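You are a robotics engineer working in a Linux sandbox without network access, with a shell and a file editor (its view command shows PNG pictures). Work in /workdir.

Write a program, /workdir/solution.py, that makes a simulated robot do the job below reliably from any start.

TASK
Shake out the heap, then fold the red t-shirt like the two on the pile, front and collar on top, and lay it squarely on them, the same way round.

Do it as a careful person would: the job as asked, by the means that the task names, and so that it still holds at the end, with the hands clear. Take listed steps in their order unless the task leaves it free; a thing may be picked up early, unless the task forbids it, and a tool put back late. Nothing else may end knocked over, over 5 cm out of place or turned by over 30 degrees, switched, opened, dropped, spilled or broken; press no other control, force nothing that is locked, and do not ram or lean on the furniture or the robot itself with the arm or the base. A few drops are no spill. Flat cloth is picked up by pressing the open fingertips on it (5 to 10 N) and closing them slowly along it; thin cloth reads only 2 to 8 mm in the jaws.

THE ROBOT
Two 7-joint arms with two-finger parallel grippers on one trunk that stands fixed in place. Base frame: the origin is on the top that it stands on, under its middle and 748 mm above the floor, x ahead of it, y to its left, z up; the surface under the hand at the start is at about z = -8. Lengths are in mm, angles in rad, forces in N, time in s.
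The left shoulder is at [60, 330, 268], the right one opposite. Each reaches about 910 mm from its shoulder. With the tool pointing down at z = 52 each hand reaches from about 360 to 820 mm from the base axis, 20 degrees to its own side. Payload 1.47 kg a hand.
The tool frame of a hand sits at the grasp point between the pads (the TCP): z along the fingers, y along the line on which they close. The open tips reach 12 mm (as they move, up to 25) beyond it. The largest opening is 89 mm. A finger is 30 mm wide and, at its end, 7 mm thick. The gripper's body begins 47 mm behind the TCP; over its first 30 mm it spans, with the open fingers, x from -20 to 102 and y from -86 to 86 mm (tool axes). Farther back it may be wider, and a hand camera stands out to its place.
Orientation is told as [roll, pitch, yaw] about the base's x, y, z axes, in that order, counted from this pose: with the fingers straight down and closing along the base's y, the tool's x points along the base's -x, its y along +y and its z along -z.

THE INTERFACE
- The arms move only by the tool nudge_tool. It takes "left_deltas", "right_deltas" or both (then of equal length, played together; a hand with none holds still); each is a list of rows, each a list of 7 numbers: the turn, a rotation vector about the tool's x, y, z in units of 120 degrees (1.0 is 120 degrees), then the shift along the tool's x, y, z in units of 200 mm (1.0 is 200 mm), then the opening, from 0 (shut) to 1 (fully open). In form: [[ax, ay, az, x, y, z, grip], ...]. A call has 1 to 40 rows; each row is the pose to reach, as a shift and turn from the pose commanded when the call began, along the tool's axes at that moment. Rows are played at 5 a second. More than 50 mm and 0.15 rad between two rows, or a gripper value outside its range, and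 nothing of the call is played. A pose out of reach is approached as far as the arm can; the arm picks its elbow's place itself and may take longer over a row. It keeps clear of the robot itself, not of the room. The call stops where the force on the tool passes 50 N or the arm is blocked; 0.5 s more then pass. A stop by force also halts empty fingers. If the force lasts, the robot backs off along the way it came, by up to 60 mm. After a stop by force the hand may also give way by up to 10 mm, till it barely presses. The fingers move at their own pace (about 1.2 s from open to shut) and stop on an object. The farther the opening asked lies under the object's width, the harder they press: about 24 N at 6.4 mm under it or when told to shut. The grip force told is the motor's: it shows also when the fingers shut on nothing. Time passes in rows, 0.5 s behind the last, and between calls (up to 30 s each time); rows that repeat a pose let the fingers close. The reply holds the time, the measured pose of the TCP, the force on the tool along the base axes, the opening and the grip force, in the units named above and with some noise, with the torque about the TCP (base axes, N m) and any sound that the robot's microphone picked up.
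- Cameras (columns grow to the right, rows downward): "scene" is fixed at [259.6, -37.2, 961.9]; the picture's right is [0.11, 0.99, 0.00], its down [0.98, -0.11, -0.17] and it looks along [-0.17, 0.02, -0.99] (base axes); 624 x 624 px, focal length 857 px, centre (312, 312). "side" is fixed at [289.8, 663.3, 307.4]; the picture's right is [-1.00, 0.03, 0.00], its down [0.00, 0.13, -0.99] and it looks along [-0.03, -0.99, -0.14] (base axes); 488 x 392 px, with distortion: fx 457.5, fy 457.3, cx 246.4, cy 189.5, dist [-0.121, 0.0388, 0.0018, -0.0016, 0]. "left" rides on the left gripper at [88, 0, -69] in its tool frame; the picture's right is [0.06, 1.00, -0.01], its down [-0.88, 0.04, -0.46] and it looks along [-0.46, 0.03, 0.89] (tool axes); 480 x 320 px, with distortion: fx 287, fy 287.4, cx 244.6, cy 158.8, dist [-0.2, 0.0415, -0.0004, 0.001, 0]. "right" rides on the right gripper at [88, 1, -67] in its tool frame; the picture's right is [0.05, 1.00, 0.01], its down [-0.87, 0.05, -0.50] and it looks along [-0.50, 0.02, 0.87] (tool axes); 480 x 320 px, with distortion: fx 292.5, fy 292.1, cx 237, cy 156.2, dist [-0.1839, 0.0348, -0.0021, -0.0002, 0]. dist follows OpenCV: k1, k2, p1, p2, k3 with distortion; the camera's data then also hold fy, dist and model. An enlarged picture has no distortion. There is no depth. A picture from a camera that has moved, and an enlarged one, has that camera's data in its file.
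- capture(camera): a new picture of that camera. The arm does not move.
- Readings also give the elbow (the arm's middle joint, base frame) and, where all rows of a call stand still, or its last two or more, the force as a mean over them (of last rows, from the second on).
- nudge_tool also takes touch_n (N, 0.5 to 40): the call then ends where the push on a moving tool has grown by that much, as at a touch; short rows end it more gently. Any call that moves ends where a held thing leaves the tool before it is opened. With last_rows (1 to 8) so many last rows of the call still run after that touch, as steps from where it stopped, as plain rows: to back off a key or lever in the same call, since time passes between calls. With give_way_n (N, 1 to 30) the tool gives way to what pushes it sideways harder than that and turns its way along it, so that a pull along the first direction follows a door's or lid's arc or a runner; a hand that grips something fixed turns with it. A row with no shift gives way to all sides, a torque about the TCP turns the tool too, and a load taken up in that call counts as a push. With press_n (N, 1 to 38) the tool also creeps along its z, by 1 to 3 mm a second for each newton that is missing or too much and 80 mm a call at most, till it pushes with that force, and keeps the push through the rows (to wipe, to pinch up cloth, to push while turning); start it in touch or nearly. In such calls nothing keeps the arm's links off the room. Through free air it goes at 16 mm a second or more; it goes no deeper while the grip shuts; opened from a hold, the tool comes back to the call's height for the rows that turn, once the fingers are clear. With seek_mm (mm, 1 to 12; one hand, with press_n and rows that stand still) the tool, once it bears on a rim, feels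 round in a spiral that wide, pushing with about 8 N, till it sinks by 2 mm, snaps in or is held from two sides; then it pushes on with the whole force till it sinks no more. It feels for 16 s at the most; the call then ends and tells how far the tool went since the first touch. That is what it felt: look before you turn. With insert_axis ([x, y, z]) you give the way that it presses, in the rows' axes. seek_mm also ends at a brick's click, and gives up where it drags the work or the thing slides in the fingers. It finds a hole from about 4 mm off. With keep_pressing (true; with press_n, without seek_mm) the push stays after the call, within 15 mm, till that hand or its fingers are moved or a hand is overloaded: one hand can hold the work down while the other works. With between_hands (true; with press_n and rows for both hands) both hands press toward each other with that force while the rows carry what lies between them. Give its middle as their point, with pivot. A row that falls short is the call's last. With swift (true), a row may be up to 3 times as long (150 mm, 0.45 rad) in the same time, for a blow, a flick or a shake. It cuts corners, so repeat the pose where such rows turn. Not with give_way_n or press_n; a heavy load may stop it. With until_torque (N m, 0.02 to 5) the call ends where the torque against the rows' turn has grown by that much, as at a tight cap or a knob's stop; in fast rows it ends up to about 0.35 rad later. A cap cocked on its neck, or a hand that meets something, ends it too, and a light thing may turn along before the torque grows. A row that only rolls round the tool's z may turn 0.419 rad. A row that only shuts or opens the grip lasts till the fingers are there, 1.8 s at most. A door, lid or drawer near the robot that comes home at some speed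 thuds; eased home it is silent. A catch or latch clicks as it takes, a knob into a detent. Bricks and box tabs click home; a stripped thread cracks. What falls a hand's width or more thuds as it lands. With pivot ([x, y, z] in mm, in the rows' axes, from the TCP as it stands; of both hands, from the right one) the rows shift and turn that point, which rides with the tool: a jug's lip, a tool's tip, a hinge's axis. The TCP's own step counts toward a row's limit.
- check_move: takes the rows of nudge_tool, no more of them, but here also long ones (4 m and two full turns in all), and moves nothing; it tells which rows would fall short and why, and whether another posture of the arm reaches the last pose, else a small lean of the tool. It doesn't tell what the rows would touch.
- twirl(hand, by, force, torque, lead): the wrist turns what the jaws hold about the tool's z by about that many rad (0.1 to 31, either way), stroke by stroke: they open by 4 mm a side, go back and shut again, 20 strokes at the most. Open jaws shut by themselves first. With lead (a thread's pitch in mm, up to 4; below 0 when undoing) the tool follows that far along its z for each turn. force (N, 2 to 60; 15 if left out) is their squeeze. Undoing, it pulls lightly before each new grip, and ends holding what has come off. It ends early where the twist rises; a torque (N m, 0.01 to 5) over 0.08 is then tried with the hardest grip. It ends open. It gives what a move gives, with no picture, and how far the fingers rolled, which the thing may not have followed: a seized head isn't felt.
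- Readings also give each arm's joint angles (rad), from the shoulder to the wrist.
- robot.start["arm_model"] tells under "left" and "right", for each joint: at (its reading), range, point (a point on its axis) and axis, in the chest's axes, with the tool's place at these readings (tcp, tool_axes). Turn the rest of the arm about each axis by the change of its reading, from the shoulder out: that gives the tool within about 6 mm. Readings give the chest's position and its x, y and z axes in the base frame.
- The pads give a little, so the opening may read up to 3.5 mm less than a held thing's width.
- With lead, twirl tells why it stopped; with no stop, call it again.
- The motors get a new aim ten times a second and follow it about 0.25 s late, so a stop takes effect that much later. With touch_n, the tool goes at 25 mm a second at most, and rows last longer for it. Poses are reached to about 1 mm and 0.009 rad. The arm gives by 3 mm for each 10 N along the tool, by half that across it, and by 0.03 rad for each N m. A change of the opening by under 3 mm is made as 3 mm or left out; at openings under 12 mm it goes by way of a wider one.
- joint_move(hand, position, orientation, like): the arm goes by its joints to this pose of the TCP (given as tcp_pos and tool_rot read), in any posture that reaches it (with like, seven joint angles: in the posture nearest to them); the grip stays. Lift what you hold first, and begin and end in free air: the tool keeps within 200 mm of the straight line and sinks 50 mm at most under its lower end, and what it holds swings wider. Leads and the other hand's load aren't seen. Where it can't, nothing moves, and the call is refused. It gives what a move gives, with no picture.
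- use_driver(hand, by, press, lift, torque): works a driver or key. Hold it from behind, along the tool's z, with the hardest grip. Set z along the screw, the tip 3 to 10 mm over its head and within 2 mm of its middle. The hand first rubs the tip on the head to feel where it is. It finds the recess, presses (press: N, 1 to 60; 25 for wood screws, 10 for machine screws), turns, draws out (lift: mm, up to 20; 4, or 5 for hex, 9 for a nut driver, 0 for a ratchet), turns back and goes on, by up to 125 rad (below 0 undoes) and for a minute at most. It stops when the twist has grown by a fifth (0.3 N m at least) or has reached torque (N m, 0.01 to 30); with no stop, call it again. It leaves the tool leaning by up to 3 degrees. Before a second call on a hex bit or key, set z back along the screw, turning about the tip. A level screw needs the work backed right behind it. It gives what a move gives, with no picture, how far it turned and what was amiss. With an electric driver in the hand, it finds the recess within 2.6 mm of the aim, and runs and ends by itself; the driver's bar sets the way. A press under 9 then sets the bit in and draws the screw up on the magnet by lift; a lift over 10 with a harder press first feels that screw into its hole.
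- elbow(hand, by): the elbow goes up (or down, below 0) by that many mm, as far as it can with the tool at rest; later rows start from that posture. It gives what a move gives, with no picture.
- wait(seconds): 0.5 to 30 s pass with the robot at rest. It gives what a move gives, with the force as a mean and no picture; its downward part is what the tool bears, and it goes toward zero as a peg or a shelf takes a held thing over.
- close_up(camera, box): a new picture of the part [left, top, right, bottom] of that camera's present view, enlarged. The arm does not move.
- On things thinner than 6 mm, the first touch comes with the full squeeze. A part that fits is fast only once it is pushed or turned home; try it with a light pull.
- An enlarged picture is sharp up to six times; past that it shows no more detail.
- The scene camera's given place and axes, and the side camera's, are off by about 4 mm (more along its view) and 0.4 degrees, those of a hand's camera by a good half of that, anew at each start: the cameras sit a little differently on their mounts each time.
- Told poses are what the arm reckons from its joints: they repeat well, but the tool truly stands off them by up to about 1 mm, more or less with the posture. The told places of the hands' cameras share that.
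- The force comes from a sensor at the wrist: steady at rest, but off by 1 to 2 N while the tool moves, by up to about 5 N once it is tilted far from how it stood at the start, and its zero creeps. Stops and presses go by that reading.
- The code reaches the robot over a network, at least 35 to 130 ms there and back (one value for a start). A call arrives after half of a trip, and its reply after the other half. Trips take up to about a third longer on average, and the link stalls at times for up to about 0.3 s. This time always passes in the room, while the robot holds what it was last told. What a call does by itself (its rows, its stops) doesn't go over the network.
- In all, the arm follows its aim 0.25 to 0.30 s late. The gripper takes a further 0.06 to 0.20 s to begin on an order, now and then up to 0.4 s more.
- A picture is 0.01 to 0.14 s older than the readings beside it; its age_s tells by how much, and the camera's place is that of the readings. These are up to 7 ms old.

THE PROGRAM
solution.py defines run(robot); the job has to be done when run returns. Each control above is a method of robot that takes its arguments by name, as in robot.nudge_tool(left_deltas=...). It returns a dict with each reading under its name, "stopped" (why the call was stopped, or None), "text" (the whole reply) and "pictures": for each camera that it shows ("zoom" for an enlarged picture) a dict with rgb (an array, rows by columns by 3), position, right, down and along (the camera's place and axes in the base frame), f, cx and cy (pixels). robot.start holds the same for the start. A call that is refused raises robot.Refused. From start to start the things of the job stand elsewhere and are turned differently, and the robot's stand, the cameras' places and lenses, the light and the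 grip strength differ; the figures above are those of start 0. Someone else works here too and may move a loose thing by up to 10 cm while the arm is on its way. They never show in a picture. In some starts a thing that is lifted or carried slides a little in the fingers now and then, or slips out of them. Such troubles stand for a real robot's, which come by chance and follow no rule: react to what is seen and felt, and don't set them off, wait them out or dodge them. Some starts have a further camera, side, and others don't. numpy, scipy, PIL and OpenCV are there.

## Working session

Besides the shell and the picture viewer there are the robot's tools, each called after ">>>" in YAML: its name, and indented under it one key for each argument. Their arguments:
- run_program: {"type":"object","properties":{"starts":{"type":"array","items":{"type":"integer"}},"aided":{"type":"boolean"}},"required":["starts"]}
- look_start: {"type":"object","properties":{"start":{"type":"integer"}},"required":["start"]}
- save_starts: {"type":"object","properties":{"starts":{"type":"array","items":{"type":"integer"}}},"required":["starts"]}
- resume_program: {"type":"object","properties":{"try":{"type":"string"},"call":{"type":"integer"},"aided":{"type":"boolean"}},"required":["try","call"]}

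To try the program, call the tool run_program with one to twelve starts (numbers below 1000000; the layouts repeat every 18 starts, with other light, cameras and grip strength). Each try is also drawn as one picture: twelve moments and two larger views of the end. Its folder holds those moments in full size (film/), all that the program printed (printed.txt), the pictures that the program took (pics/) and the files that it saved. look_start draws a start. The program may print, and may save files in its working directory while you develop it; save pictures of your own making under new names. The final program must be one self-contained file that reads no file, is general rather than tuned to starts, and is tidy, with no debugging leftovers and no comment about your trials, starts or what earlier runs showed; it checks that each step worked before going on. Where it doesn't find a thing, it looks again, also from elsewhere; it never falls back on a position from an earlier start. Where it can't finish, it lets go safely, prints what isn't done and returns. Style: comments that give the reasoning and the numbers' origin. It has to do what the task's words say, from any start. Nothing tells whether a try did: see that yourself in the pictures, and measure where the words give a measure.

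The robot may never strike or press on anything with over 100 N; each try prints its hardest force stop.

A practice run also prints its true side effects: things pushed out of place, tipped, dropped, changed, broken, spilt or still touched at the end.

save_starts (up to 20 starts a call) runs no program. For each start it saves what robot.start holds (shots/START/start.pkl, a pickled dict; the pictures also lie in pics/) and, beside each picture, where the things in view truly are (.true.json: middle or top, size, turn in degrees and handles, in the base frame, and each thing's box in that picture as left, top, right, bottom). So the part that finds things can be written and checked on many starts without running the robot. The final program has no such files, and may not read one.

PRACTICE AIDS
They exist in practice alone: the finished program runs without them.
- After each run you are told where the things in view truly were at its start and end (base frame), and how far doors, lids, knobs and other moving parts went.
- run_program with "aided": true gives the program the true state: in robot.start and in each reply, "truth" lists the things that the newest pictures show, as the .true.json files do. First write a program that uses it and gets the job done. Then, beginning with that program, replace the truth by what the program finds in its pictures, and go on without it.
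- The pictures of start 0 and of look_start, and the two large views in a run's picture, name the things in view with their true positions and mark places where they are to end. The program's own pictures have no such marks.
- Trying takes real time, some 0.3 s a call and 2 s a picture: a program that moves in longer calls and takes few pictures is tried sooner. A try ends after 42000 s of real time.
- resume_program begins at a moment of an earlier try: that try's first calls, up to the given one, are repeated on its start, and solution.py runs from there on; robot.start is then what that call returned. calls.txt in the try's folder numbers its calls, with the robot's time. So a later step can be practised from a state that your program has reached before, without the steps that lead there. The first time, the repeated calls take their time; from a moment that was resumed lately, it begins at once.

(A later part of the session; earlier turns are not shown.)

```bash
cd /workdir && cat src/d_plan.py
```

```text
# ---------------------------------------------------------------- planning the handling
# Limp cloth stays flat only between two hands, so every step is a pair of Grips and a pair of
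# tracks: pinch, carry, let go.

class Grip:
    """A pinch across an edge: one fingertip lands `gap` outside it, the other `bite` inside.
    The outer one does the travelling, so the cloth farther in stays where it is."""

    def __init__(self, edge, out, bite, gap):
        self.out, self.jaw, self.opening = out, angle_of(out), bite + gap
        self.middle = edge + out * (gap - bite) / 2
        self.held = edge - out * (bite - 3)

    def press(self, z, tilt=0.0):
        return Station(self.middle, z, self.jaw, self.opening, pressing=True, tilt=tilt)


def edge_grip(outline, inside, out, bite, gap=8.0):
    """The Grip on the edge that lies along `out` from a place, be that edge ragged or aslant."""
    reach = outline.reach(inside + np.outer([-10, 0, 10], left_of(out)), out)
    spread = min(reach.max() - reach[1], 12)
    return Grip(inside + (reach[1] + spread) * out, out, bite + spread, gap)


def end_grips(body, overs, bite, gap=8.0):
    return [edge_grip(body.outline, body.at(60.0, over), -body.up, bite, gap) for over in overs]


def hem_grips(body):
    return end_grips(body, np.array([1, -1]) * (body.width / 2 - 17), 24)


def corner_pairs(outline, tried, room):
    """Pairs of Grips on the tips of a heap, most promising first. Tips that are sharp and far
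    apart are likely to be the shirt's own corners; those just tried did not open it. A pinch
    on the pile would take the yellow shirt along."""
    hull = cv2.convexHull(outline.edge.astype(np.float32))
    cloth = outline.grid.place(np.argwhere(outline.mask))
    tips = []
    for tip in cv2.approxPolyDP(hull, 4, True)[:, 0].astype(float):
        near = cloth[norm(cloth - tip) < 35]
        bluntness = len(near) * outline.grid.cell ** 2 / (PI * 35 ** 2)     # 0.25 at a square corner
        again = any(norm(tip - place) < 70 for place in tried)
        grip = Grip(tip, unit(tip - near.mean(0)), 42, 0)
        if room.off_pile(grip.middle) > 20:
            tips.append((tip, grip, 200 * max(bluntness, 0.25) + 120 * again))
    pairs = sorted(itertools.combinations(tips, 2), key=lambda p: p[0][2] + p[1][2] - norm(p[0][0] - p[1][0]))
    return [[a[1], b[1]] for a, b in pairs if norm(a[0] - b[0]) > 150]


TAUT, SINKING, HALF_DOWN, LETTING_GO = -9, -7, -5, -3       # Stations of a track, counted from its end


def letting_go(xy, z, jaw, way, lean, sweep, rise):
    """The pinched edge stands up between the fingers. They open while moving on along `way`, so
    that the trailing one tips it over. Meanwhile they `rise` only enough to clear cloth ahead."""
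    opening = 42
    return [Station(xy, z, jaw, 0, lean * way), Station(xy + sweep * way, z + rise, jaw, opening, lean * way),
            Station(xy + 1.25 * sweep * way, z + 55, jaw, opening, lean * way)]


def turning(places, heights, jaw, turn):
    """Stations on which two held points, given at its start and end, make a level turn as one."""
    start, end = np.array(places)
    half = (start[0] - start[1]) / 2
    shares = np.linspace(0, 1, 2 + int(max(abs(turn) / 0.7, norm(end - start).max() / 220)))
    return [[Station((1 - k) * start.mean(0) + k * end.mean(0) + side * norm(half) * heading(angle_of(half) + k * turn),
                     np.interp(k, [0, 1], heights), jaw[index] + k * turn) for k in shares]
            for index, side in enumerate((1, -1))]


def fold_track(grip, target, way, z, thickness, rise, sweep=40.0, pull=0.0):
    """Turn an edge over, if need be after pulling the whole shirt the other way. The arc is 3/4
    as high as a half circle, which leaves the flap slack, so that it does not drag the rest; the
    hand tips over with it."""
    start, travel, jaw = grip.held - pull * way, target - grip.held, grip.jaw + wrap(angle_of(-way) - grip.jaw)
    pulling = [Station(place, z + 14, grip.jaw) for place in (grip.held, start)] if pull else []
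    arc = [Station(start + travel * (1 - np.cos(a)) / 2, z + thickness * a / PI + 0.375 * norm(travel) * np.sin(a),
                   np.interp(a, [0, 0.6 * PI], [grip.jaw, jaw]), lean=0.5 * way * a / PI)
           for a in np.linspace(0, PI, 6)[1:-1]]
    return [grip.press(z), *pulling, *arc, *letting_go(start + travel, z + thickness, jaw, way, 0.5, sweep, rise)]


def strip_widths(room):
    """At the hem and at the shoulders. The flaps open by some 4 mm each while the packet hangs,
    so the strip is folded that much narrower than the pile; its hem end, which will lie
    underneath, a little more so."""
    return room.pile.width - np.array([14.0, 8.0])


def near_side(up):
    return -1 if left_of(up)[0] > 0 else 1


def first_crease(body, side, room):
    """How far off the body's axis it is to lie, at the hem and at the shoulders, for hem and
    collar to be in the strip's middle. The light, open shirt follows the hands by 3 mm."""
    return strip_widths(room) / 2 + 3 + [0, 0.85 * side * collar_middle(body)]


def second_crease(body, side, room):
    along = np.linspace(0.08, 0.85, 24) * body.length
    level, slope, _ = fit_line(along, body.outline.reach(body.at(along), -side * body.across))
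    return strip_widths(room) - level - slope * along[[0, -1]]


def side_folds(body, side, crease, room, pull=0.0):
    """Ways to fold one side in, sleeve and all. A hand that takes its corner aslant can lean
    another way, and so reach farther."""
    out = side * body.across
    shoulder = np.clip(body.top(side * (body.width / 2 + 19)) - 14, 0.76 * body.length, 0.86 * body.length)
    lowers = [(50 * slant[1] ** 2, edge_grip(body.outline, body.corners[side] + 20 * (body.up - out),
                                             slant @ [out, -body.up], 24 / slant.max()))
              for slant in heading(np.array([0, 0.7, 1.3]))]
    uppers = [(0, edge_grip(body.outline, body.at(shoulder), out, 32)),
              (90, edge_grip(body.outline, body.at(shoulder - 15, side * (body.width / 2 - 12)), unit(out + body.up), 32))]
    ways = []
    for pair in itertools.product(lowers, uppers):
        handicaps, grips = zip(*pair)
        # The hand at the shoulder has to clear the other sleeve.
        tracks = [fold_track(g, g.held - 2 * (dot(g.held - body.hem, out) - line - 1) * out, -out, room.level, 11, rise, pull=pull)
                  for g, line, rise in zip(grips, crease, (7, PAR['sleeve_rise']))]
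        ways.append((sum(handicaps), (grips, tracks)))
    return ways


def hem_folds(body, room):
    """Ways to fold the strip in half, hem to collar. The turn of this pack takes up 12 mm. The
    collar's half is left short, since the pinch that lifts the packet rolls the fold on."""
    reach = 2 * (body.length - room.pile.length + PAR['roll']) - 12
    grips = end_grips(body, np.array([1, -1]) * (body.width / 2 - PAR['hem_in']), 28)
    targets = [g.held + body.up * (reach - 2 * dot(g.held - body.hem, body.up)) for g in grips]
    return [(40 - sweep, (grips, [fold_track(*pair, body.up, room.level + 2, 18, PAR['hem_rise'], sweep) for pair in zip(grips, targets)]))
            for sweep in (40, 22)]


def laying(held, jaws, span, hang, tail, way, turn, room, doubt=0.0):
    """Tracks that take a hanging shirt from two places and lay it down along `way`, its lowest
    part at `tail`. The hands sink as fast as they advance, so that the cloth is neither dragged
    nor slack. It is expected to `hang` so far, or up to `doubt` farther."""
    half = np.outer([1, -1], heading(angle_of(held[0] - held[1]) + turn)) * span / 2
    z, top = room.level, room.pile_top + hang + doubt
    tracks = turning([held, tail - (25 + 0.4 * doubt) * way + half], [top + 25, top], jaws, turn)
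    for jaw, track, end in zip(np.add(jaws, turn), tracks, tail + half):
        track += [Station(end + along * way, z + up, jaw)
                  for along, up in ((10, hang), (45, hang - 25), (hang / 2 + 15, hang / 2), (hang - 15, 24))]
        track += letting_go(end + (hang + 3) * way, z + 6, jaw, way, 0.0, 36, 2)
    return tracks


def lay_tracks(grips, span, hang, tail, way, turn, room, doubt=0.0, pinch_at=None):
    """Lift the shirt clear by two Grips, turn it over the middle of its new place, draw the
    hands `span` apart there, and lay it down."""
    held, jaws = np.array([g.held for g in grips]), np.array([g.jaw for g in grips])
    half = np.outer([0.5, -0.5], heading(angle_of(held[0] - held[1]) + turn))
    middle = tail + way * hang / 2
    # Rise over the cloth, not over its edge, lest it be swept across the bench.
    inward = -np.mean([g.out for g in grips], 0) * hang / 2
    aloft = held + ((inward + middle - held.mean(0)) / 2 if pinch_at is None else inward)
    low, top = room.level if pinch_at is None else pinch_at, room.pile_top + hang + doubt + 25
    turns = turning([aloft, middle + half * norm(held[0] - held[1])], [top, top], jaws, turn)
    lays = laying(middle + half * span, jaws + turn, span, hang, tail, way, 0.0, room, doubt)
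    return [[grip.press(low), Station(grip.held + 0.25 * inward, low + 0.3 * hang, grip.jaw), *turned, lay[0], *lay[SINKING - 1:]]
            for grip, turned, lay in zip(grips, turns, lays)]


def stacking_tracks(room, jaw, overs, cut, shift, sweep):
    """Lay the packet, which hangs from its fold with the collar down, on the pile from the
    collar's end. Where there is no room for that, the start is `cut` short or the whole is
    shifted. Some 30 mm of the packet's length are up between the fingers."""
    pile, z = room.pile, room.pile_top
    hang, end = pile.length - 10, PAR['end'] + shift
    path = [(hang - 12, hang + 32), (hang - 34, hang - 4), (hang - 78, hang - 36), (0.35 * hang, 0.45 * hang), (16, 33)]
    tracks = []
    for over in overs:
        tracks.append([Station(pile.at(end + min(along, hang - 12 - cut * (1 + 0.15 * k)), over), z + up, jaw)
                       for k, (along, up) in enumerate(path)]
                      + letting_go(pile.at(end, over), z + 13, jaw, -pile.up, 0.5, sweep, PAR['rise']))
    return tracks


def best_cost(tracks, room, begun=None):
    return next(plan_tracks(tracks, room, begun))[0]


def cheapest(options, *costs, usual=0.0):
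    """Of (handicap, option) pairs, the (total, option) with the least handicap plus costs. Costs
    are worked out one by one, always for the option that leads. With each that is still unknown
    taken to be `usual`, a good option is followed up before all others have been begun."""
    queue = sorted((handicap + usual * len(costs), k, 0) for k, (handicap, _) in enumerate(options))
    while queue[0][2] < len(costs):
        total, k, done = queue[0]
        heapq.heapreplace(queue, (total - usual + costs[done](options[k][1]), k, done + 1))
    return queue[0][0], options[queue[0][1]][1]


def easiest(ways, room, stations=None):
    """The (cost, (grips, tracks)) of the best way to do a step, judged by its first `stations`."""
    return cheapest(ways, lambda way: best_cost([track[:stations] for track in way[1]], room))


def plan_stacking(room):
    """The least compromise with which both arms can lay a packet on the pile."""
    wide = room.pile.width / 2 - PAR['carry_in']
    options = [((a + b) / 3 + excess(cut, 7) + abs(shift) + (40 - sweep) / 3, ((wide - a, b - wide), cut, shift, sweep))
               for a, b, cut, shift, sweep in itertools.product((0, 18), (0, 18), (0, 14, 28), (0, 8, -8), (40, 30, 20))]
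    return cheapest(options, lambda option: best_cost(stacking_tracks(room, angle_of(room.pile.up), *option), room))


def carries(packet, stacking, room):
    """Lift the face-down packet by its fold and lay it down the other way, which turns it over."""
    overs = np.array(stacking[0]) - (PAR['taut'], -PAR['taut'])     # so that the fold is drawn taut
    grips = end_grips(packet, -overs, PAR['bite'], 12)
    held, jaw = np.array([g.held for g in grips]), grips[0].jaw
    turn = wrap(angle_of(room.pile.up) - jaw)
    ends = stacking_tracks(room, jaw + turn, *stacking)
    start, z = [track[0].pose[:2] for track in ends], ends[0][0].pose[2]
    hang = room.pile.length - 10
    middles = turning([held + 0.55 * hang * packet.up, start], [z, z], [jaw, jaw], turn)
    tracks = [[g.press(room.level + 5 - 20 * PAR['tilt'], PAR['tilt']), Station(g.held + 0.12 * hang * packet.up, room.level + 0.3 * hang, jaw),
               *middle[:-1], *end] for g, middle, end in zip(grips, middles, ends)]
    return [(0, (grips, tracks))]


# Half outlines, in lengths and half widths, and the mm that each point wants to keep from other
# things: 25 for fingertips, less where cloth only lies.
SHIRT_SHAPE = np.array([[0, 0.3, 25], [0, 1, 25], [0.2, 1, 10], [0.4, 1, 10], [0.62, 1, 10], [0.68, 1.33, -10],
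                        [0.8, 1.2, 20], [0.9, 0.88, 10], [0.95, 0.56, 15], [1, 0.3, 15], [1, 0, 15]])
OBLONG = np.array([[0, 0, 25], [0, 1, 25], [0.5, 1, 25], [1, 1, 25], [1, 0, 25]])


def figure(shape, hem, up, width, length):
    both = np.vstack([shape, shape[::-1] * [1, -1, 1]])[:, :2] * [length, width / 2]
    return np.asarray(hem)[..., None, :] + both @ np.array([up, left_of(up)])


def crowding(shape, hem, up, width, length, room):
    """What it costs to lay a figure there. Cloth clings to cloth, so the pile counts the most."""
    rim = figure(shape, hem, up, width, length)
    inside = (rim[..., ::2, :] + rim.mean(-2, keepdims=True)) / 2
    return (excess(np.r_[shape[:, 2], shape[::-1, 2]] - room.margin(rim), 7).sum(-1)
            + excess(25 - room.margin(inside), 7).sum(-1) + excess(35 - room.off_pile(rim), 3.5).sum(-1))


def free_places(shape, width, length, room, handicap):
    """Ways (handicap, (hem, up)) to lay a figure on the bench. Of places within 25 mm of each
    other only the best is kept."""
    middles = Grid((380, 0), (160, 340), 10.0).places().reshape(-1, 2)
    options = []
    for up in heading(np.radians(np.arange(0, 360, 10))):
        hems = middles - up * length / 2
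        costs = crowding(shape, hems, up, width, length, room) + norm((middles - (360, 0)) / (70, 200)) ** 2 + handicap(up)
        for _ in range(20):
            best = costs.argmin()
            options.append((costs[best], (hems[best], up)))
            costs[norm(hems - hems[best]) < 25] = np.inf
    return options


def pulled(hem, up, pull):
    return hem + pull * near_side(up) * left_of(up), up


def with_pulls(handicap, place, width, length, room):
    """Options (handicap, (hem, up, pull)). The hands cannot work as near to a wall as the shirt
    can lie, but can pull it off by the side that is folded first."""
    return [(handicap + (pull and 25 + pull / 2 + 0.4 * crowding(SHIRT_SHAPE, *pulled(*place, pull), width, length, room)),
             (*place, pull)) for pull in (0, 30, 55, 80)]


def folding_costs(width, length, stacking, room, stations=None, body=None):
    """For each step of folding and stacking, a function that tells what it costs the arms if
    the shirt lies at (hem, up) and is pulled so far. Unless its body is seen, it is sketched."""
    def sketch(hem, up, shape, wide, long):
        end = hem + (length - long) * up
        if body and shape is SHIRT_SHAPE:
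            return body.moved(hem - body.hem)
        grid = Grid(hem + up * length / 2, 250, 3.0, up)
        cells = (figure(shape, end, up, wide, long) - grid.origin) @ grid.axes.T / grid.cell
        mask = cv2.fillPoly(np.zeros(grid.shape, np.uint8), [cells[:, ::-1].round().astype(np.int32)], 1)
        return Body(Outline(grid, mask > 0), end, up, wide)

    def sides(hem, up, which, pull):
        return side_folds(sketch(hem, up, SHIRT_SHAPE, width, length), which * near_side(up), strip / 2, room, pull)

    strip = strip_widths(room)
    steps = (lambda place: sides(*pulled(*place), -1, 0),
             lambda place: hem_folds(sketch(*pulled(*place), OBLONG, strip[1], length), room),
             lambda place: sides(*place[:2], 1, place[2]),
             lambda place: carries(sketch(*pulled(*place), OBLONG, strip[1], length / 2), stacking, room))
    return [lambda place, step=step: easiest(step(place), room, stations)[0] for step in steps]


def opening_hang(span, width, length):
    """The wider a shirt is held, the less far it hangs: 2/3 of its length by its sleeves' ends."""
    return length * min(0.66 * 1.3 * width / span, 0.94)


def plan_opening(held, pointing, span, width, length, room, tracks, begun=None):
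    """The (cost, tracks) that lay out a shirt which is held by two tips. These are mostly the
    sleeves' ends, so they should point against the pile's collar: the last lay turns the shirt
    over. Else it is laid the way the tips are `pointing`, so that they do not fold back."""
    def laid(place):
        turn = wrap(angle_of(left_of(place[1])) - angle_of(held[0] - held[1]), PI)
        return tracks(span, hang, *place, turn, room, doubt=30)

    hang = opening_hang(span, width, length)
    ahead = unit(left_of(held[0] - held[1]))
    ahead *= np.sign(dot(ahead, pointing))
    wide = max(span / width, 1.0) + 0.05
    shape = np.array([[0.1, 0.3, 25], [0.1, 1, 35], [0.4, 1, 20], [0.7, 1.1, 10], [1.08, wide, 25], [1.08, 0.7, 10], [1.08, 0.25, 10]])
    options = free_places(shape, width, hang, room,
                          lambda up: 20 + 20 * dot(up, room.pile.up) + 20 * up[1] ** 2 + 25 * (dot(up, ahead) < 0))
    cost, place = cheapest(options, lambda place: best_cost(laid(place), room, begun), usual=8)
    say('opening', cost, place, norm(held[0] - held[1]))  #D
    return cost, laid(place)


def plan_unstacking(packet, room):
    """Grips and tracks that take the packet off the pile again. These level, narrow pinches in
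    its thick end do not get down to the yellow shirt."""
    z = room.pile_top + 8
    ways = [(inset + abs(a - b) / 2, end_grips(packet, (packet.width / 2 - a, b - packet.width / 2), inset + 28, 2 - inset))
            for inset in (0, 25, 50) for a, b in ((22, 22), (22, 44), (44, 22))]
    grips = cheapest(ways, lambda pair: best_cost([[grip.press(z)] for grip in pair], room))[1]
    hang = packet.length - dot(grips[0].held - packet.hem, packet.up)

    def tracks(place):
        turn = wrap(angle_of(place[1]) - grips[0].jaw, PI)
        return lay_tracks(grips, norm(grips[0].held - grips[1].held), hang, *place, turn, room, 2 * (packet.length - hang), z)

    places = free_places(OBLONG, 1.6 * packet.width, 1.3 * packet.length, room, lambda up: 0)
    return grips, tracks(cheapest(places, lambda place: best_cost([track[3:] for track in tracks(place)], room), usual=20)[1])


def plan_spreading(grips, flip, width, length, stacking, room):
    """Where to lay a shirt that is held by its hem, so that it can be folded there. If the arms
    cannot turn it that far at once, it is turned as far as they can."""
    def tracks(hem, up):
        turn = wrap(angle_of(up if flip else -up) - grips[0].jaw)
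        span = norm(grips[0].held - grips[1].held) + 10         # taut, so that the hem does not sag
        return lay_tracks(grips, span, length - 20, hem + (length + 5) * up, -up, turn, room)

    def moving(place):
        return best_cost(tracks(*place[:2]), room)

    places = [option for place in free_places(SHIRT_SHAPE, width, length, room, lambda up: 8 + 8 * dot(up, room.pile.up) + 10 * up[1] ** 2)
              for option in with_pulls(*place, width, length, room)]
    pinching, folding = (folding_costs(width, length, stacking, room, stations) for stations in (1, None))
    # A turn of more than 110 degrees would cross the arms.
    near = [(handicap, place) for handicap, place in places if dot(place[1] if flip else -place[1], grips[0].out) > -0.35]
    cost, place = cheapest(near, *pinching, moving, *folding, usual=10)
    if cost > UNSAFE:
        least, (_, goal, _) = cheapest(places, *pinching, *folding, usual=10)
        if least < cost - AWKWARD:
            cost, place = cheapest([(handicap + 100 * norm(place[1] - goal), place) for handicap, place in near], moving, usual=8)
    return cost, place, tracks(*place[:2])
```

```bash
cd /workdir && head -c 29000 src/e_job.py
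```

```text
# ---------------------------------------------------------------- looking

class Eyes:
    """Looks straight down with a hand's camera: seen so, the height of the cloth hardly shifts
    its outline, and these cameras are the best calibrated ones."""

    def __init__(self, robot, arms, room):
        self.robot, self.arms, self.room = robot, arms, room
        self.mounts = {}
        for hand in HANDS:
            picture, axes = self.capture(hand), tool_axes(arms.pose[hand])
            self.mounts[hand] = ((picture["position"] - np.array(robot.start[hand + "_tcp_pos"])) @ axes,
                                 picture["along"] @ axes)

    def capture(self, hand):
        self.hand, self.picture = hand, self.robot.capture(camera=hand)["pictures"][hand]
        return self.picture

    def view_pose(self, hand, middle, height, yaw):
        """The fingers fill the picture's lower corners, so `middle` is put 0.09 rad above its centre."""
        eye, gaze = self.mounts[hand]
        pose = np.array([0, 0, 0, yaw, 0, 0, FULL_OPEN])
        slant = (tool_axes(pose) @ gaze)[:2]
        pose[4:6] = np.arcsin(norm(slant)) * unit(slant)
        axes = tool_axes(pose)
        pose[:3] = [*(middle + 0.09 * height * heading(yaw)), height] - axes @ eye - tcp_offset(pose, axes)
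        return pose

    def look(self, middle, height):
        views = {}
        for hand in HANDS:
            way = middle - SHOULDER[hand][:2]
            options = list(itertools.product((0, 50, 100), angle_of(way) + np.arange(0.3, 6, 0.25)))
            poses = np.array([self.view_pose(hand, middle, height - lower, yaw) for lower, yaw in options])
            views[hand] = Choices(hand, poses, np.array(options)[:, 0] / 15 + norm(way) / 1000, self.room, spare=30)
        hand = min(HANDS, key=lambda h: views[h].cost[0])
        self.arms.open_wide()
        self.arms.reach({hand: views[hand].poses[0], OTHER[hand]: PARKED[OTHER[hand]]})
        return self.capture(hand)

    def enlarge(self, places, z, margin):
        """A close-up, within the last picture, of these places and `margin` mm round them."""
        picture = self.picture
        pixels = project(picture, np.column_stack([places, np.full(len(places), z)]))
        size = np.array(picture["rgb"].shape[1::-1])
        need = np.ptp(pixels, axis=0) + 2 * margin * picture["f"] / (picture["position"][2] - z)
        half = size * min((need / size).max(), 0.95) / 2
        middle = np.clip((pixels.min(0) + pixels.max(0)) / 2, half, size - half)
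        box = np.concatenate([middle - half, middle + half]).round().astype(int).tolist()
        return self.robot.close_up(camera=self.hand, box=box)["pictures"]["zoom"]

    def overviews(self):
        """Ever more pictures of the bench: first of its middle, then from either side."""
        self.arms.open_wide()
        self.arms.reach({h: self.view_pose(h, np.array([375, 210 * SIDE[h]]), 700, PI) for h in HANDS})
        pictures = [self.capture(hand) for hand in HANDS]
        yield pictures
        for place in ((280, 560), (280, -560), (300, 0)):
            pictures.append(self.look(np.array(place, float), 620))
            yield pictures

    def red_in(self, picture, z, grid):
        rgb, seen = grid.view(picture, z)
        mask = red_cloth(rgb, seen & self.room.on_bench(grid.places()), grid.cell)
        # Even a tight heap covers more than a hand's span squared.
        return Outline(grid, mask) if mask is not None and mask.sum() * grid.cell ** 2 > 120 ** 2 else None

    def shirt_places(self, guess):
        if guess is not None:
            yield guess
        for pictures in self.overviews():
            found = [self.red_in(picture, self.room.level + 20, self.room.grid) for picture in pictures[-2:]]
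            if any(found):
                yield max(filter(None, found), key=lambda outline: outline.area).middle

    def shirt(self, guess, z, height):
        """The red shirt's outline, taken to lie at height z."""
        for place in self.shirt_places(guess):
            for _ in range(3):
                rough = self.red_in(self.look(place, height), z, Grid(place, 480, 3.0))
                if rough is None:
                    break
                if norm(rough.middle - place) < 55:
                    return self.red_in(self.enlarge(rough.edge, z, 45), z, Grid(rough.middle, 350)) or rough
                place = rough.middle
        raise Impossible("the red shirt is nowhere to be seen")

    def yellow_place(self, pictures):
        grid, found = self.room.grid, []
        for picture in pictures:
            rgb, seen = grid.view(picture, self.room.level + 30)
            found.append(yellowest(grid, rgb, seen & self.room.on_bench(grid.places())))
        lead, place = max(found, key=lambda item: item[0])
        return place if lead > 8 else None      # the grain of wood leads by a few grey levels

    def pile(self, place, top=None):
        """The pile's top shirt and its height, or None. The outline is that of the shirt's
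        rounded sides, 8 mm under its top. Two folded shirts are about 35 mm high."""
        z = self.room.level + 35 if top is None else top
        for _ in range(2):
            self.look(place, 500)
            picture = self.enlarge([place], z, 185)
            pile = find_pile(picture, z - 8, place)
            if pile is None or norm(pile.outline.middle - place) < 40:
                break
            place = pile.outline.middle
        if pile is not None and top is None:
            hand = self.hand
            self.arms.move({hand: [shifted(self.arms.pose[hand], 140 * unit((330, 0) - place + (0, 150 * SIDE[hand])))]})
            self.capture(hand)
            z = matching_height(picture, self.enlarge([place], z, 185), pile.outline.middle, z + np.arange(-20, 31))
            pile = find_pile(picture, z - 8, pile.outline.middle)
        return pile and (pile, z)

    def collar_error(self):
        """How far the collar's end of a half-laid packet lies beyond the pile's, and to the left.
        The hanging half hides the far side from each camera, so each judges its own side. An
        edge that is not seen counts as lying right."""
        pile, sides, ends = self.room.pile, [], []
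        grid = Grid(pile.at(pile.length - 5), (60, 160), axis=pile.up)
        for hand in HANDS:
            rgb, seen = grid.view(self.capture(hand), self.room.pile_top + 14)      # halfway up its sides
            red = redness(blur(rgb, 1)) * seen
            mask = largest_part(red > max(0.15, 0.4 * np.percentile(red, 90)))
            if mask.sum() < 1500:
                continue
            side = np.sign(dot(self.arms.pose[hand][:2] - pile.hem, pile.across))
            red, outward = Outline(grid, mask), side * pile.across
            for errors, sign, starts, way in ((sides, side, pile.at(pile.length - np.arange(45.0, 60.0)), outward),
                                              (ends, 1, pile.at(0.0, side * np.arange(15.0, 75.0)), pile.up)):
                reach = red.reach(starts, way)
                shown = grid.read(1.0 * seen, starts + (reach[:, None] + 4) * way) * (reach > 0) > 0.5
                error = reach[shown].max(initial=0) - pile.outline.reach(starts, way).max()
                if shown.mean() > 0.6 and abs(error) < 45:      # else the hanging half is in the way
                    errors.append(sign * error)
        say('   ends', ends, 'sides', sides)  #D
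        return np.mean(ends or 0), np.mean(sides or 0)


# ---------------------------------------------------------------- handling the cloth

class Missed(Setback):
    """A grip failed. Once put back, the shirt may lie as it did before."""


class Hands:
    """Carries out pairs of tracks."""

    def __init__(self, arms, eyes, room):
        self.arms, self.eyes, self.room = arms, eyes, room
        self.deeper = 0         # after a miss, the next pinch is set this much farther in

    def holding(self):
        """Pinched cloth reads 2 mm or more, empty jaws 0."""
        return [hand for hand in HANDS if self.arms.pose[hand][6] == 0 and self.arms.width(hand) > 0.9]

    def touch_bench(self, shirt_middle):
        """The bench's height, felt at a bare place. The robot stands within about 1 cm of it."""
        room, arms = self.room, self.arms
        places = Grid((390, 0), (120, 480), 20.0).places().reshape(-1, 2)
        clear = np.minimum(room.margin(places), norm(places - shirt_middle) - 200)
        place = places[(np.minimum(clear, 90) - abs(norm(abs(places) - SHOULDER["left"][:2]) - 370) / 10).argmax()]
        hand = "left" if place[1] > 0 else "right"
        pose = np.array([*place, 20, PI + angle_of(place - SHOULDER[hand][:2]), 0, 0, 40])
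        pose = Choices(hand, pose + np.outer(np.linspace(-2.4, 2.4, 9), np.eye(7)[3]), 0.0, room, spare=40).poses[0]
        arms.reach({hand: shifted(pose, up=130), OTHER[hand]: PARKED[OTHER[hand]]})
        arms.move({hand: [pose]})
        if arms.play({hand: [shifted(pose, up=-1.5 * k) for k in range(1, 36)]}, touch_n=3):
            raise Impossible("the bench's top was not felt")
        level = arms.pose[hand][2]
        arms.move({hand: [shifted(pose, up=130)]})
        return level

    def approach(self, grips, tracks):
        """Bring the hands over their first Stations, in a way that lets them reach all others.
        Gives each hand's Grip and poses."""
        for cost, plan in itertools.islice(plan_tracks(tracks, self.room), 4):
            say('plan', round(cost), {h: p[[0, -3]].round(2).tolist() for h, p in plan.items()})  #D
            if cost < UNSAFE:
                first = {hand: poses[0] for hand, poses in plan.items()}
                self.arms.reach(stand_off(first, self.room, 140))
                own = {hand: min(grips, key=lambda g: norm(g.middle - first[hand][:2])) for hand in HANDS}
                if self.arms.can({h: [first[h], shifted(first[h], own[h].held - own[h].middle), *plan[h][1:]] for h in HANDS}):
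                    self.arms.move({hand: [shifted(pose, up=75)] for hand, pose in first.items()}, 25)
                    return own, plan
        raise Setback("the arms cannot do that where the shirt lies")

    def pinch(self, outline, grips, tracks):
        """Press the open fingertips on the cloth and close them along it. Gives the plan."""
        arms, (grips, plan) = self.arms, self.approach(grips, tracks)
        for hand in HANDS:
            moved = drift(self.eyes.capture(hand), plan[hand][0][2] + 6, outline, plan[hand][0][:2], 70, redness)
            say('drift', moved)  #D
            if norm(moved) > 25:
                raise Missed("the shirt has been moved")
        arms.move({hand: [shifted(plan[hand][0], -self.deeper * grip.out, up, grip.opening + 2 * self.deeper)
                          for up in (20, 4)] for hand, grip in grips.items()})
        rows = {hand: [shifted(pose, (grips[hand].held - grips[hand].middle) * k, opening=pose[6] * (1 - k))
                       for k in (0, 0, 0, 0, 0.25, 0.5, 0.75, 1, 1)] for hand, pose in arms.pose.items()}
        closed = arms.play(rows, press_n=9.5 if self.deeper else 7)
        arms.trail = [{hand: shifted(pose, up=12) for hand, pose in arms.pose.items()}]
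        if not closed or len(self.holding()) < 2:
            self.deeper = min(self.deeper + 4, 8)
            raise Missed("a pinch came up empty")
        self.deeper = 0
        return plan

    def follow(self, plan, first, last, stride):
        self.arms.move({hand: poses[first:last] for hand, poses in plan.items()}, stride)
        if len(self.holding()) < 2:
            raise Missed("the shirt slipped out of the fingers")

    def travel(self, plan, first, last, period):
        """Carry hanging cloth in a whole number of its swings (`period` rows), so that it ends still."""
        way = max(norm(np.diff(poses[first - 1:last, :3], axis=0)).sum() for poses in plan.values())
        self.follow(plan, first, last, max(way, 1) / (period * np.ceil(max(way, 1) / (36 * period))))

    def stretch(self, plan, most):
        """Draw the hands apart until the cloth is taut, then ease it."""
        arms = self.arms
        apart, planned = (plan["left"][k, :2] - plan["right"][k, :2] for k in (TAUT - 1, TAUT))
        rows = {hand: [] for hand in HANDS}
        for span, (hand, poses) in itertools.product(np.linspace(norm(apart), most, 25)[1:], plan.items()):
            share = np.clip((span - norm(apart)) / max(norm(planned) - norm(apart), (most - norm(apart)) / 2), 0, 1)
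            pose = poses[TAUT - 1] + share * (poses[TAUT] - poses[TAUT - 1]) * [0, 0, 0, 0, 1, 1, 0]
            rows[hand].append(shifted(pose, SIDE[hand] * unit(apart) * (span - norm(apart)) / 2))
        clear = arms.clear_poses(rows)
        if clear:
            arms.play({hand: rows[hand][:clear] for hand in HANDS}, touch_n=4)
            arms.move({h: [shifted(arms.pose[h], -SIDE[h] * unit(apart) * 8)] for h in HANDS})

    def shake(self):
        arms = self.arms
        arms.play({h: [shifted(arms.pose[h], up=up) for up in (-25, 30, -35, 30, -35, 0)] for h in HANDS}, swift=True)

    def release(self, plan):
        """The fingers take about 0.6 s to open, so the first three rows are short."""
        paths = {}
        for hand, (*_, down, swept, risen) in plan.items():
            way = unit(swept[:2] - down[:2])
            paths[hand] = [shifted(down, way * by, (swept[2] - down[2]) * by / 16, share * swept[6])
                           for by, share in ((3, 0.6), (8, 1), (16, 1))]
            paths[hand] += [swept, risen]
        self.arms.move(paths)
        self.withdraw()

    def withdraw(self):
        arms = self.arms
        up = np.clip(self.room.level + 170 - min(pose[2] for pose in arms.pose.values()), 0, 120)
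        arms.move({hand: [pose] for hand, pose in stand_off(arms.pose, self.room, up).items()})

    def one_hand(self, stations):
        """Bring the hand that is better placed over the first Station. Gives it, and its poses at
        those Stations that it reaches with ease."""
        ways = [(hand, [station.choices(hand, turn * PI, self.room) for station in stations])
                for hand in HANDS for turn in range(-1, 4)]
        hand, way = min(ways, key=lambda way: sum(min(choices.cost[0], 30) for choices in way[1]))
        poses = [choices.poses[0] for choices in way if choices.cost[0] < 30]
        if poses:
            self.arms.reach(stand_off({hand: poses[0], OTHER[hand]: shifted(PARKED[OTHER[hand]], up=-150)}, self.room, 150))
            self.arms.move({hand: [shifted(poses[0], up=100)]}, 15)
        return hand, poses

    def tuck_in(self, body):
        """Push back a sleeve's end that sticks out over the strip's side. Tells if there was one."""
        along, over = ((body.outline.edge - body.hem) @ np.array([body.up, body.across]).T).T
        k = (abs(over) * (along > body.length / 3)).argmax()
        if abs(over[k]) < body.width / 2 + 11:
            return False
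        # The fingers rise over the strip's own edge, which is some 10 mm thick.
        path = (abs(over[k]) + 18, 3), (body.width / 2 + 12, 5), (body.width / 2, 13), (body.width / 2 - 25, 17)
        hand, poses = self.one_hand([Station(body.at(along[k], np.sign(over[k]) * off), self.room.level + up,
                                             angle_of(body.across), pressing=True) for off, up in path])
        say('tuck', along[k], over[k], len(poses))  #D
        if len(poses) == len(path):
            self.arms.move({hand: [shifted(poses[0], up=20), *poses, shifted(poses[-1], up=60)]}, [40, 15, 15, 15, 15, 40])
        if poses:
            self.withdraw()
        return len(poses) == len(path)

    def pat(self, body):
        """Pat the air out of the shirt on the pile. Fingertips that go down to just under the
        pile's former top press with about 5 N."""
        places = [body.at(along * body.length, over * body.width) for along, over in (
            (0.3, -0.27), (0.3, 0), (0.3, 0.27), (0.62, 0.27), (0.62, 0), (0.62, -0.27), (0.46, -0.14), (0.46, 0.14))]
        z = max(self.room.pile_top - PAR['pat'], self.room.level + 22)
        hand, poses = self.one_hand([Station(place, z, angle_of(body.up), 34, pressing=True) for place in places])
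        if poses:
            self.arms.move({hand: [shifted(pose, up=up) for pose in poses for up in (70, 30, 0, 0, 35, 70)]})
            self.withdraw()

    def let_go(self):
        """After a setback: take what is held back the way it came, open the fingers and rise."""
        arms = self.arms
        with contextlib.suppress(Setback, arms.robot.Refused):
            if self.holding():
                arms.move({hand: [poses[hand] for poses in reversed(arms.trail)] for hand in HANDS}, 46)
        with contextlib.suppress(Setback, arms.robot.Refused):
            arms.move({h: [shifted(pose, up=up, opening=max(pose[6], 36)) for up in (2, 2, 60)]
                       for h, pose in arms.pose.items()})
            self.withdraw()


# ---------------------------------------------------------------- the job

class Job:
    """The steps of the task. Each begins with a look, which also checks the step before it."""

    def __init__(self, robot):
        self.room = Room()
        self.arms = Arms(robot, self.room)
        self.eyes = Eyes(robot, self.arms, self.room)
        self.hands = Hands(self.arms, self.eyes, self.room)
        self.place = None           # where the shirt is thought to lie
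        self.stacking = None        # how it is to go on the pile
        self.shaken = False

    def get_bearings(self):
        room, eyes = self.room, self.eyes
        for pictures in eyes.overviews():
            room.survey(pictures)
            heaps = [eyes.red_in(picture, 20, room.grid) for picture in pictures]
            place = eyes.yellow_place(pictures[-2:])
            pile = eyes.pile(place) if any(heaps) and place is not None else None
            if pile:
                break
        else:
            raise Impossible("the heap and the pile were not both found")
        room.set_pile(*pile)
        self.place = max(filter(None, heaps), key=lambda outline: outline.area).middle
        room.level = self.hands.touch_bench(self.place)
        cost, self.stacking = plan_stacking(room)
        say('room', room.level, room.depth, 'pile', room.pile.outline.middle, np.degrees(angle_of(room.pile.up)), room.pile.width, room.pile.length, room.pile_top, 'stacking', cost, self.stacking)  #D
        # A t-shirt is folded to a little over half its width, and in half lengthwise.
        self.width, self.length = 1.8 * room.pile.width, 1.97 * room.pile.length

    def see(self, thickness=4, height=650):
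        outline = self.eyes.shirt(self.place, self.room.level + thickness, height)
        self.place = outline.middle
        return outline

    def persist(self, step, *arguments):
        """A step whose pinch missed is begun anew."""
        for _ in range(4):
            try:
                return step(*arguments)
            except Missed as miss:
                print(f"Trying again: {miss}.")
                self.hands.let_go()
        raise Setback("the cloth could not be pinched")

    def shake_out(self, outline, tried):
        """Lift the heap by two tips, draw it taut, shake it and lay it out. Gives where the tips end."""
        room, hands = self.room, self.hands
        pairs = corner_pairs(outline, tried, room)[:8]
        if not pairs:
            raise Impossible("the shirt has no two tips that can be taken")
        for grips in pairs:
            cost, tracks = plan_opening([g.held for g in grips], grips[0].out + grips[1].out, 1.3 * self.width,
                                        self.width, self.length, room, functools.partial(lay_tracks, grips))
            if cost < AWKWARD:
                break
        plan = hands.pinch(outline, grips, tracks)
        hands.follow(plan, 1, TAUT, 45)
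        hands.stretch(plan, max(1.6 * self.width, norm(grips[0].held - grips[1].held) + 40))
        hands.shake()
        self.shaken = True
        # The span tells how far the shirt hangs, so the rest is planned anew.
        now = dict(self.arms.pose)
        held, jaws = np.array([now[h][:2] for h in HANDS]), [now[h][3] + PI / 2 for h in HANDS]
        pointing = plan["left"][-1, :2] - plan["left"][SINKING, :2]
        tracks = plan_opening(held, pointing, norm(held[0] - held[1]), self.width, self.length, room,
                              functools.partial(laying, held, jaws), now)[1]
        plan = next(plan_tracks(tracks, room, now))[1]
        self.lay(plan, 1)
        return [poses[LETTING_GO, :2] for poses in plan.values()]

    def lay(self, plan, first):
        self.hands.travel(plan, first, SINKING, 5.45)       # a hanging shirt swings once in 1.1 s
        self.place = np.mean([poses[[SINKING, LETTING_GO], :2] for poses in plan.values()], (0, 1))
        self.hands.follow(plan, SINKING, LETTING_GO + 1, [27, 30, 40, 40, 14])
        self.hands.release(plan)

    def lay_by_hem(self, body, flip):
        grips = hem_grips(body)
        cost, place, tracks = plan_spreading(grips, flip, self.width, self.length, self.stacking, self.room)
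        say('spreading', flip, cost, place)  #D
        plan = self.hands.pinch(body.outline, grips, tracks)
        self.hands.follow(plan, 1, 3, 45)
        self.hands.travel(plan, 3, TAUT + 1, 5.45)
        self.hands.shake()
        self.shaken = True
        self.lay(plan, TAUT + 1)

    def face_up(self, body, z):
        picture = self.eyes.enlarge([body.at(body.length - 35)], z, 95)
        score, off = neckline(picture, z, body)
        say('neckline', score, off)  #D
        return score > NECKLINE_SHOWS

    def best_pull(self, body):
        """How far the shirt has to be pulled for all folds to be within reach, or None."""
        size = body.width, body.length
        cost, (_, _, pull) = cheapest(with_pulls(0, (body.hem, body.up), *size, self.room),
                                      *folding_costs(*size, self.stacking, self.room, body=body))
        say('folding cost', cost, pull)  #D
        return pull if cost < UNSAFE else None

    def spread(self):
        """Get the shirt to lie flat and face down, at a place where it can be folded. Gives its
        Body and the pull that it needs."""
        tried, by_hem = [], 0
        for _ in range(14):
            tag('spread')  #D
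            if _ > PAR['loops']: break  #D
            try:
                outline = self.see()
                body = find_body(outline, 0.82 * self.width, 1.2 * self.width)
                flat = body is not None and lies_flat(body)
                face_up = flat and self.face_up(body, self.room.level + 4)
                say('body', body and (body.hem, body.up, body.width, body.length, body.roughness, collar_middle(body), body.top(np.linspace(-.6, .6, 13) * body.width)), flat, face_up)  #D
                if flat:
                    self.width, self.length = body.width, body.length
                    pull = self.best_pull(body) if self.shaken and not face_up else None
                    if pull is not None:
                        return body, pull
                if body is not None and by_hem < 3 + 2 * flat:
                    by_hem += 1
                    self.lay_by_hem(body, face_up)
                else:
                    tried, by_hem = self.shake_out(outline, tried), 0
            except Setback as setback:
                print(f"Trying again: {setback}.")
                self.hands.let_go()
                if not isinstance(setback, Missed):
                    by_hem += 3         # the same move would fail the same way
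        raise Impossible("the shirt would not lie flat")

    def turn_over(self, outline, ways):
        plan = self.hands.pinch(outline, *easiest(ways, self.room)[1])
        self.hands.follow(plan, 1, LETTING_GO + 1, 32)
        self.hands.release(plan)

    def expect(self, up, width, length, thickness=4, height=650):
        """Look at the shirt, which should by now be an oblong of about that size."""
        outline = self.see(thickness, height)
        body = folded_body(outline, up, 0.8 if width < 1.1 * self.room.pile.width else 0.5)
        say('expect', width, length, 'got', body.hem, body.up, body.width, body.length, body.roughness, overhang(body))  #D
        if abs(body.width - width) > 30 or abs(body.length - length) > 35 or body.roughness > 16:
            raise Setback("a fold did not lie as it should")
        return body

    def fold_first_side(self, up, side, pull):
        tag('side')  #D
        body = self.expect(up, self.width, self.length)
        self.turn_over(body.outline, side_folds(body, side, first_crease(body, side, self.room), self.room, pull))
        self.place = self.place + (pull - 30) * side * body.across

    def fold_second_side(self, up, side):
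        body = self.expect(up, (self.width + strip_widths(self.room)[1]) / 2, self.length)
        self.turn_over(body.outline, side_folds(body, side, second_crease(body, side, self.room), self.room))

    def fold_hem(self, up):
        tag('strip')  #D
        body = self.expect(up, strip_widths(self.room)[1], self.length, 7)
        for _ in range(2):
            if self.hands.tuck_in(body):
                body = self.expect(up, strip_widths(self.room)[1], self.length, 7)
        self.turn_over(body.outline, hem_folds(body, self.room))
        self.place = body.at(0.75 * body.length)

    def fold(self, up, pull):
        self.persist(self.fold_first_side, up, near_side(up), pull)
        self.persist(self.fold_second_side, up, -near_side(up))
        self.persist(self.fold_hem, up)

    def stack(self, up):
        room, hands = self.room, self.hands
        tag('pile')  #D
        pile = self.eyes.pile(room.pile.outline.middle, room.pile_top)
        if pile:
            room.set_pile(*pile)
        tag('packet')  #D
        packet = self.expect(up, strip_widths(room)[1], room.pile.length, 12, 500)
        plan = hands.pinch(packet.outline, *easiest(carries(packet, self.stacking, room), room)[1])
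        hands.follow(plan, 1, 3, 40)
        hands.travel(plan, 3, SINKING, 3.9)       # the packet swings once in 0.8 s
        tag('hang')  #D
        for hand in HANDS:
            moved = drift(self.eyes.capture(hand), room.pile_top - 8, room.pile.outline, room.pile.outline.middle, 170, yellowness)
            say('pile drift', moved)  #D
            if norm(moved) > 15:
                raise Missed("the pile has been moved")
        plan = self.aim_collar(plan)
        hands.follow(plan, HALF_DOWN + 1, LETTING_GO + 1, [30, 14])
        hands.release(plan)
        self.place = room.pile.outline.middle

    def aim_collar(self, plan):
        """Lay the packet's collar half down and look. One pinch often takes more cloth than the
        other, so that it lands askew: it is then lifted and laid again. Gives the amended plan."""
        pile, hands = self.room.pile, self.hands
        plan = {hand: poses[SINKING - 1:] for hand, poses in plan.items()}
        hands.follow(plan, 1, HALF_DOWN + 1, [20, 30, 36])
        for first in (True, False):
            tag('half')  #D
            beyond, aside = self.eyes.collar_error()
            say('collar error', round(beyond), round(aside))  #D
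            # A length that is well off is shared between the two ends.
            shift = -beyond / 2 if first and abs(beyond) > 18 else 0
            if not shift and abs(aside) < 8:
                break
            fold = np.mean([poses[LETTING_GO, :2] for poses in plan.values()], 0)
            amended = ({hand: turned(poses, fold, -part * aside / (0.7 * pile.length), part * shift * pile.up)
                        for hand, poses in plan.items()} for part in (1, 0.7, 0.4))
            better = next((paths for paths in amended if self.arms.clear_poses(paths) == len(paths["left"]) and self.arms.can(paths)), None)
            if better is None:
                break
            hands.follow({hand: [*plan[hand][2::-1], better[hand][0]] for hand in HANDS}, 0, None, [36, 30, 20, 5])
            plan = better
            hands.follow(plan, 1, HALF_DOWN + 1, [20, 30, 36])
        else:  #D
            say('collar error', *np.round(self.eyes.collar_error()))  #D
        return plan

    def inspect(self):
        """What is amiss with the shirt on the pile, if anything."""
        pile, z = self.room.pile, self.room.pile_top + 10
        tag('final')  #D
        body = folded_body(self.see(z - self.room.level, 500), pile.up)
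        ways = np.array([pile.up, -pile.up, pile.across, -pile.across]).T
        edges = (body.outline.edge @ ways).max(0) - (pile.outline.edge @ ways).max(0)
        face_up = self.face_up(body, z)
        print('edges', edges.round(), 'size', round(body.width), round(body.length), 'turn', np.degrees(wrap(angle_of(body.up) - angle_of(pile.up))).round(), 'over', round(overhang(body)), 'rough', round(body.roughness, 1), face_up)  #D
```

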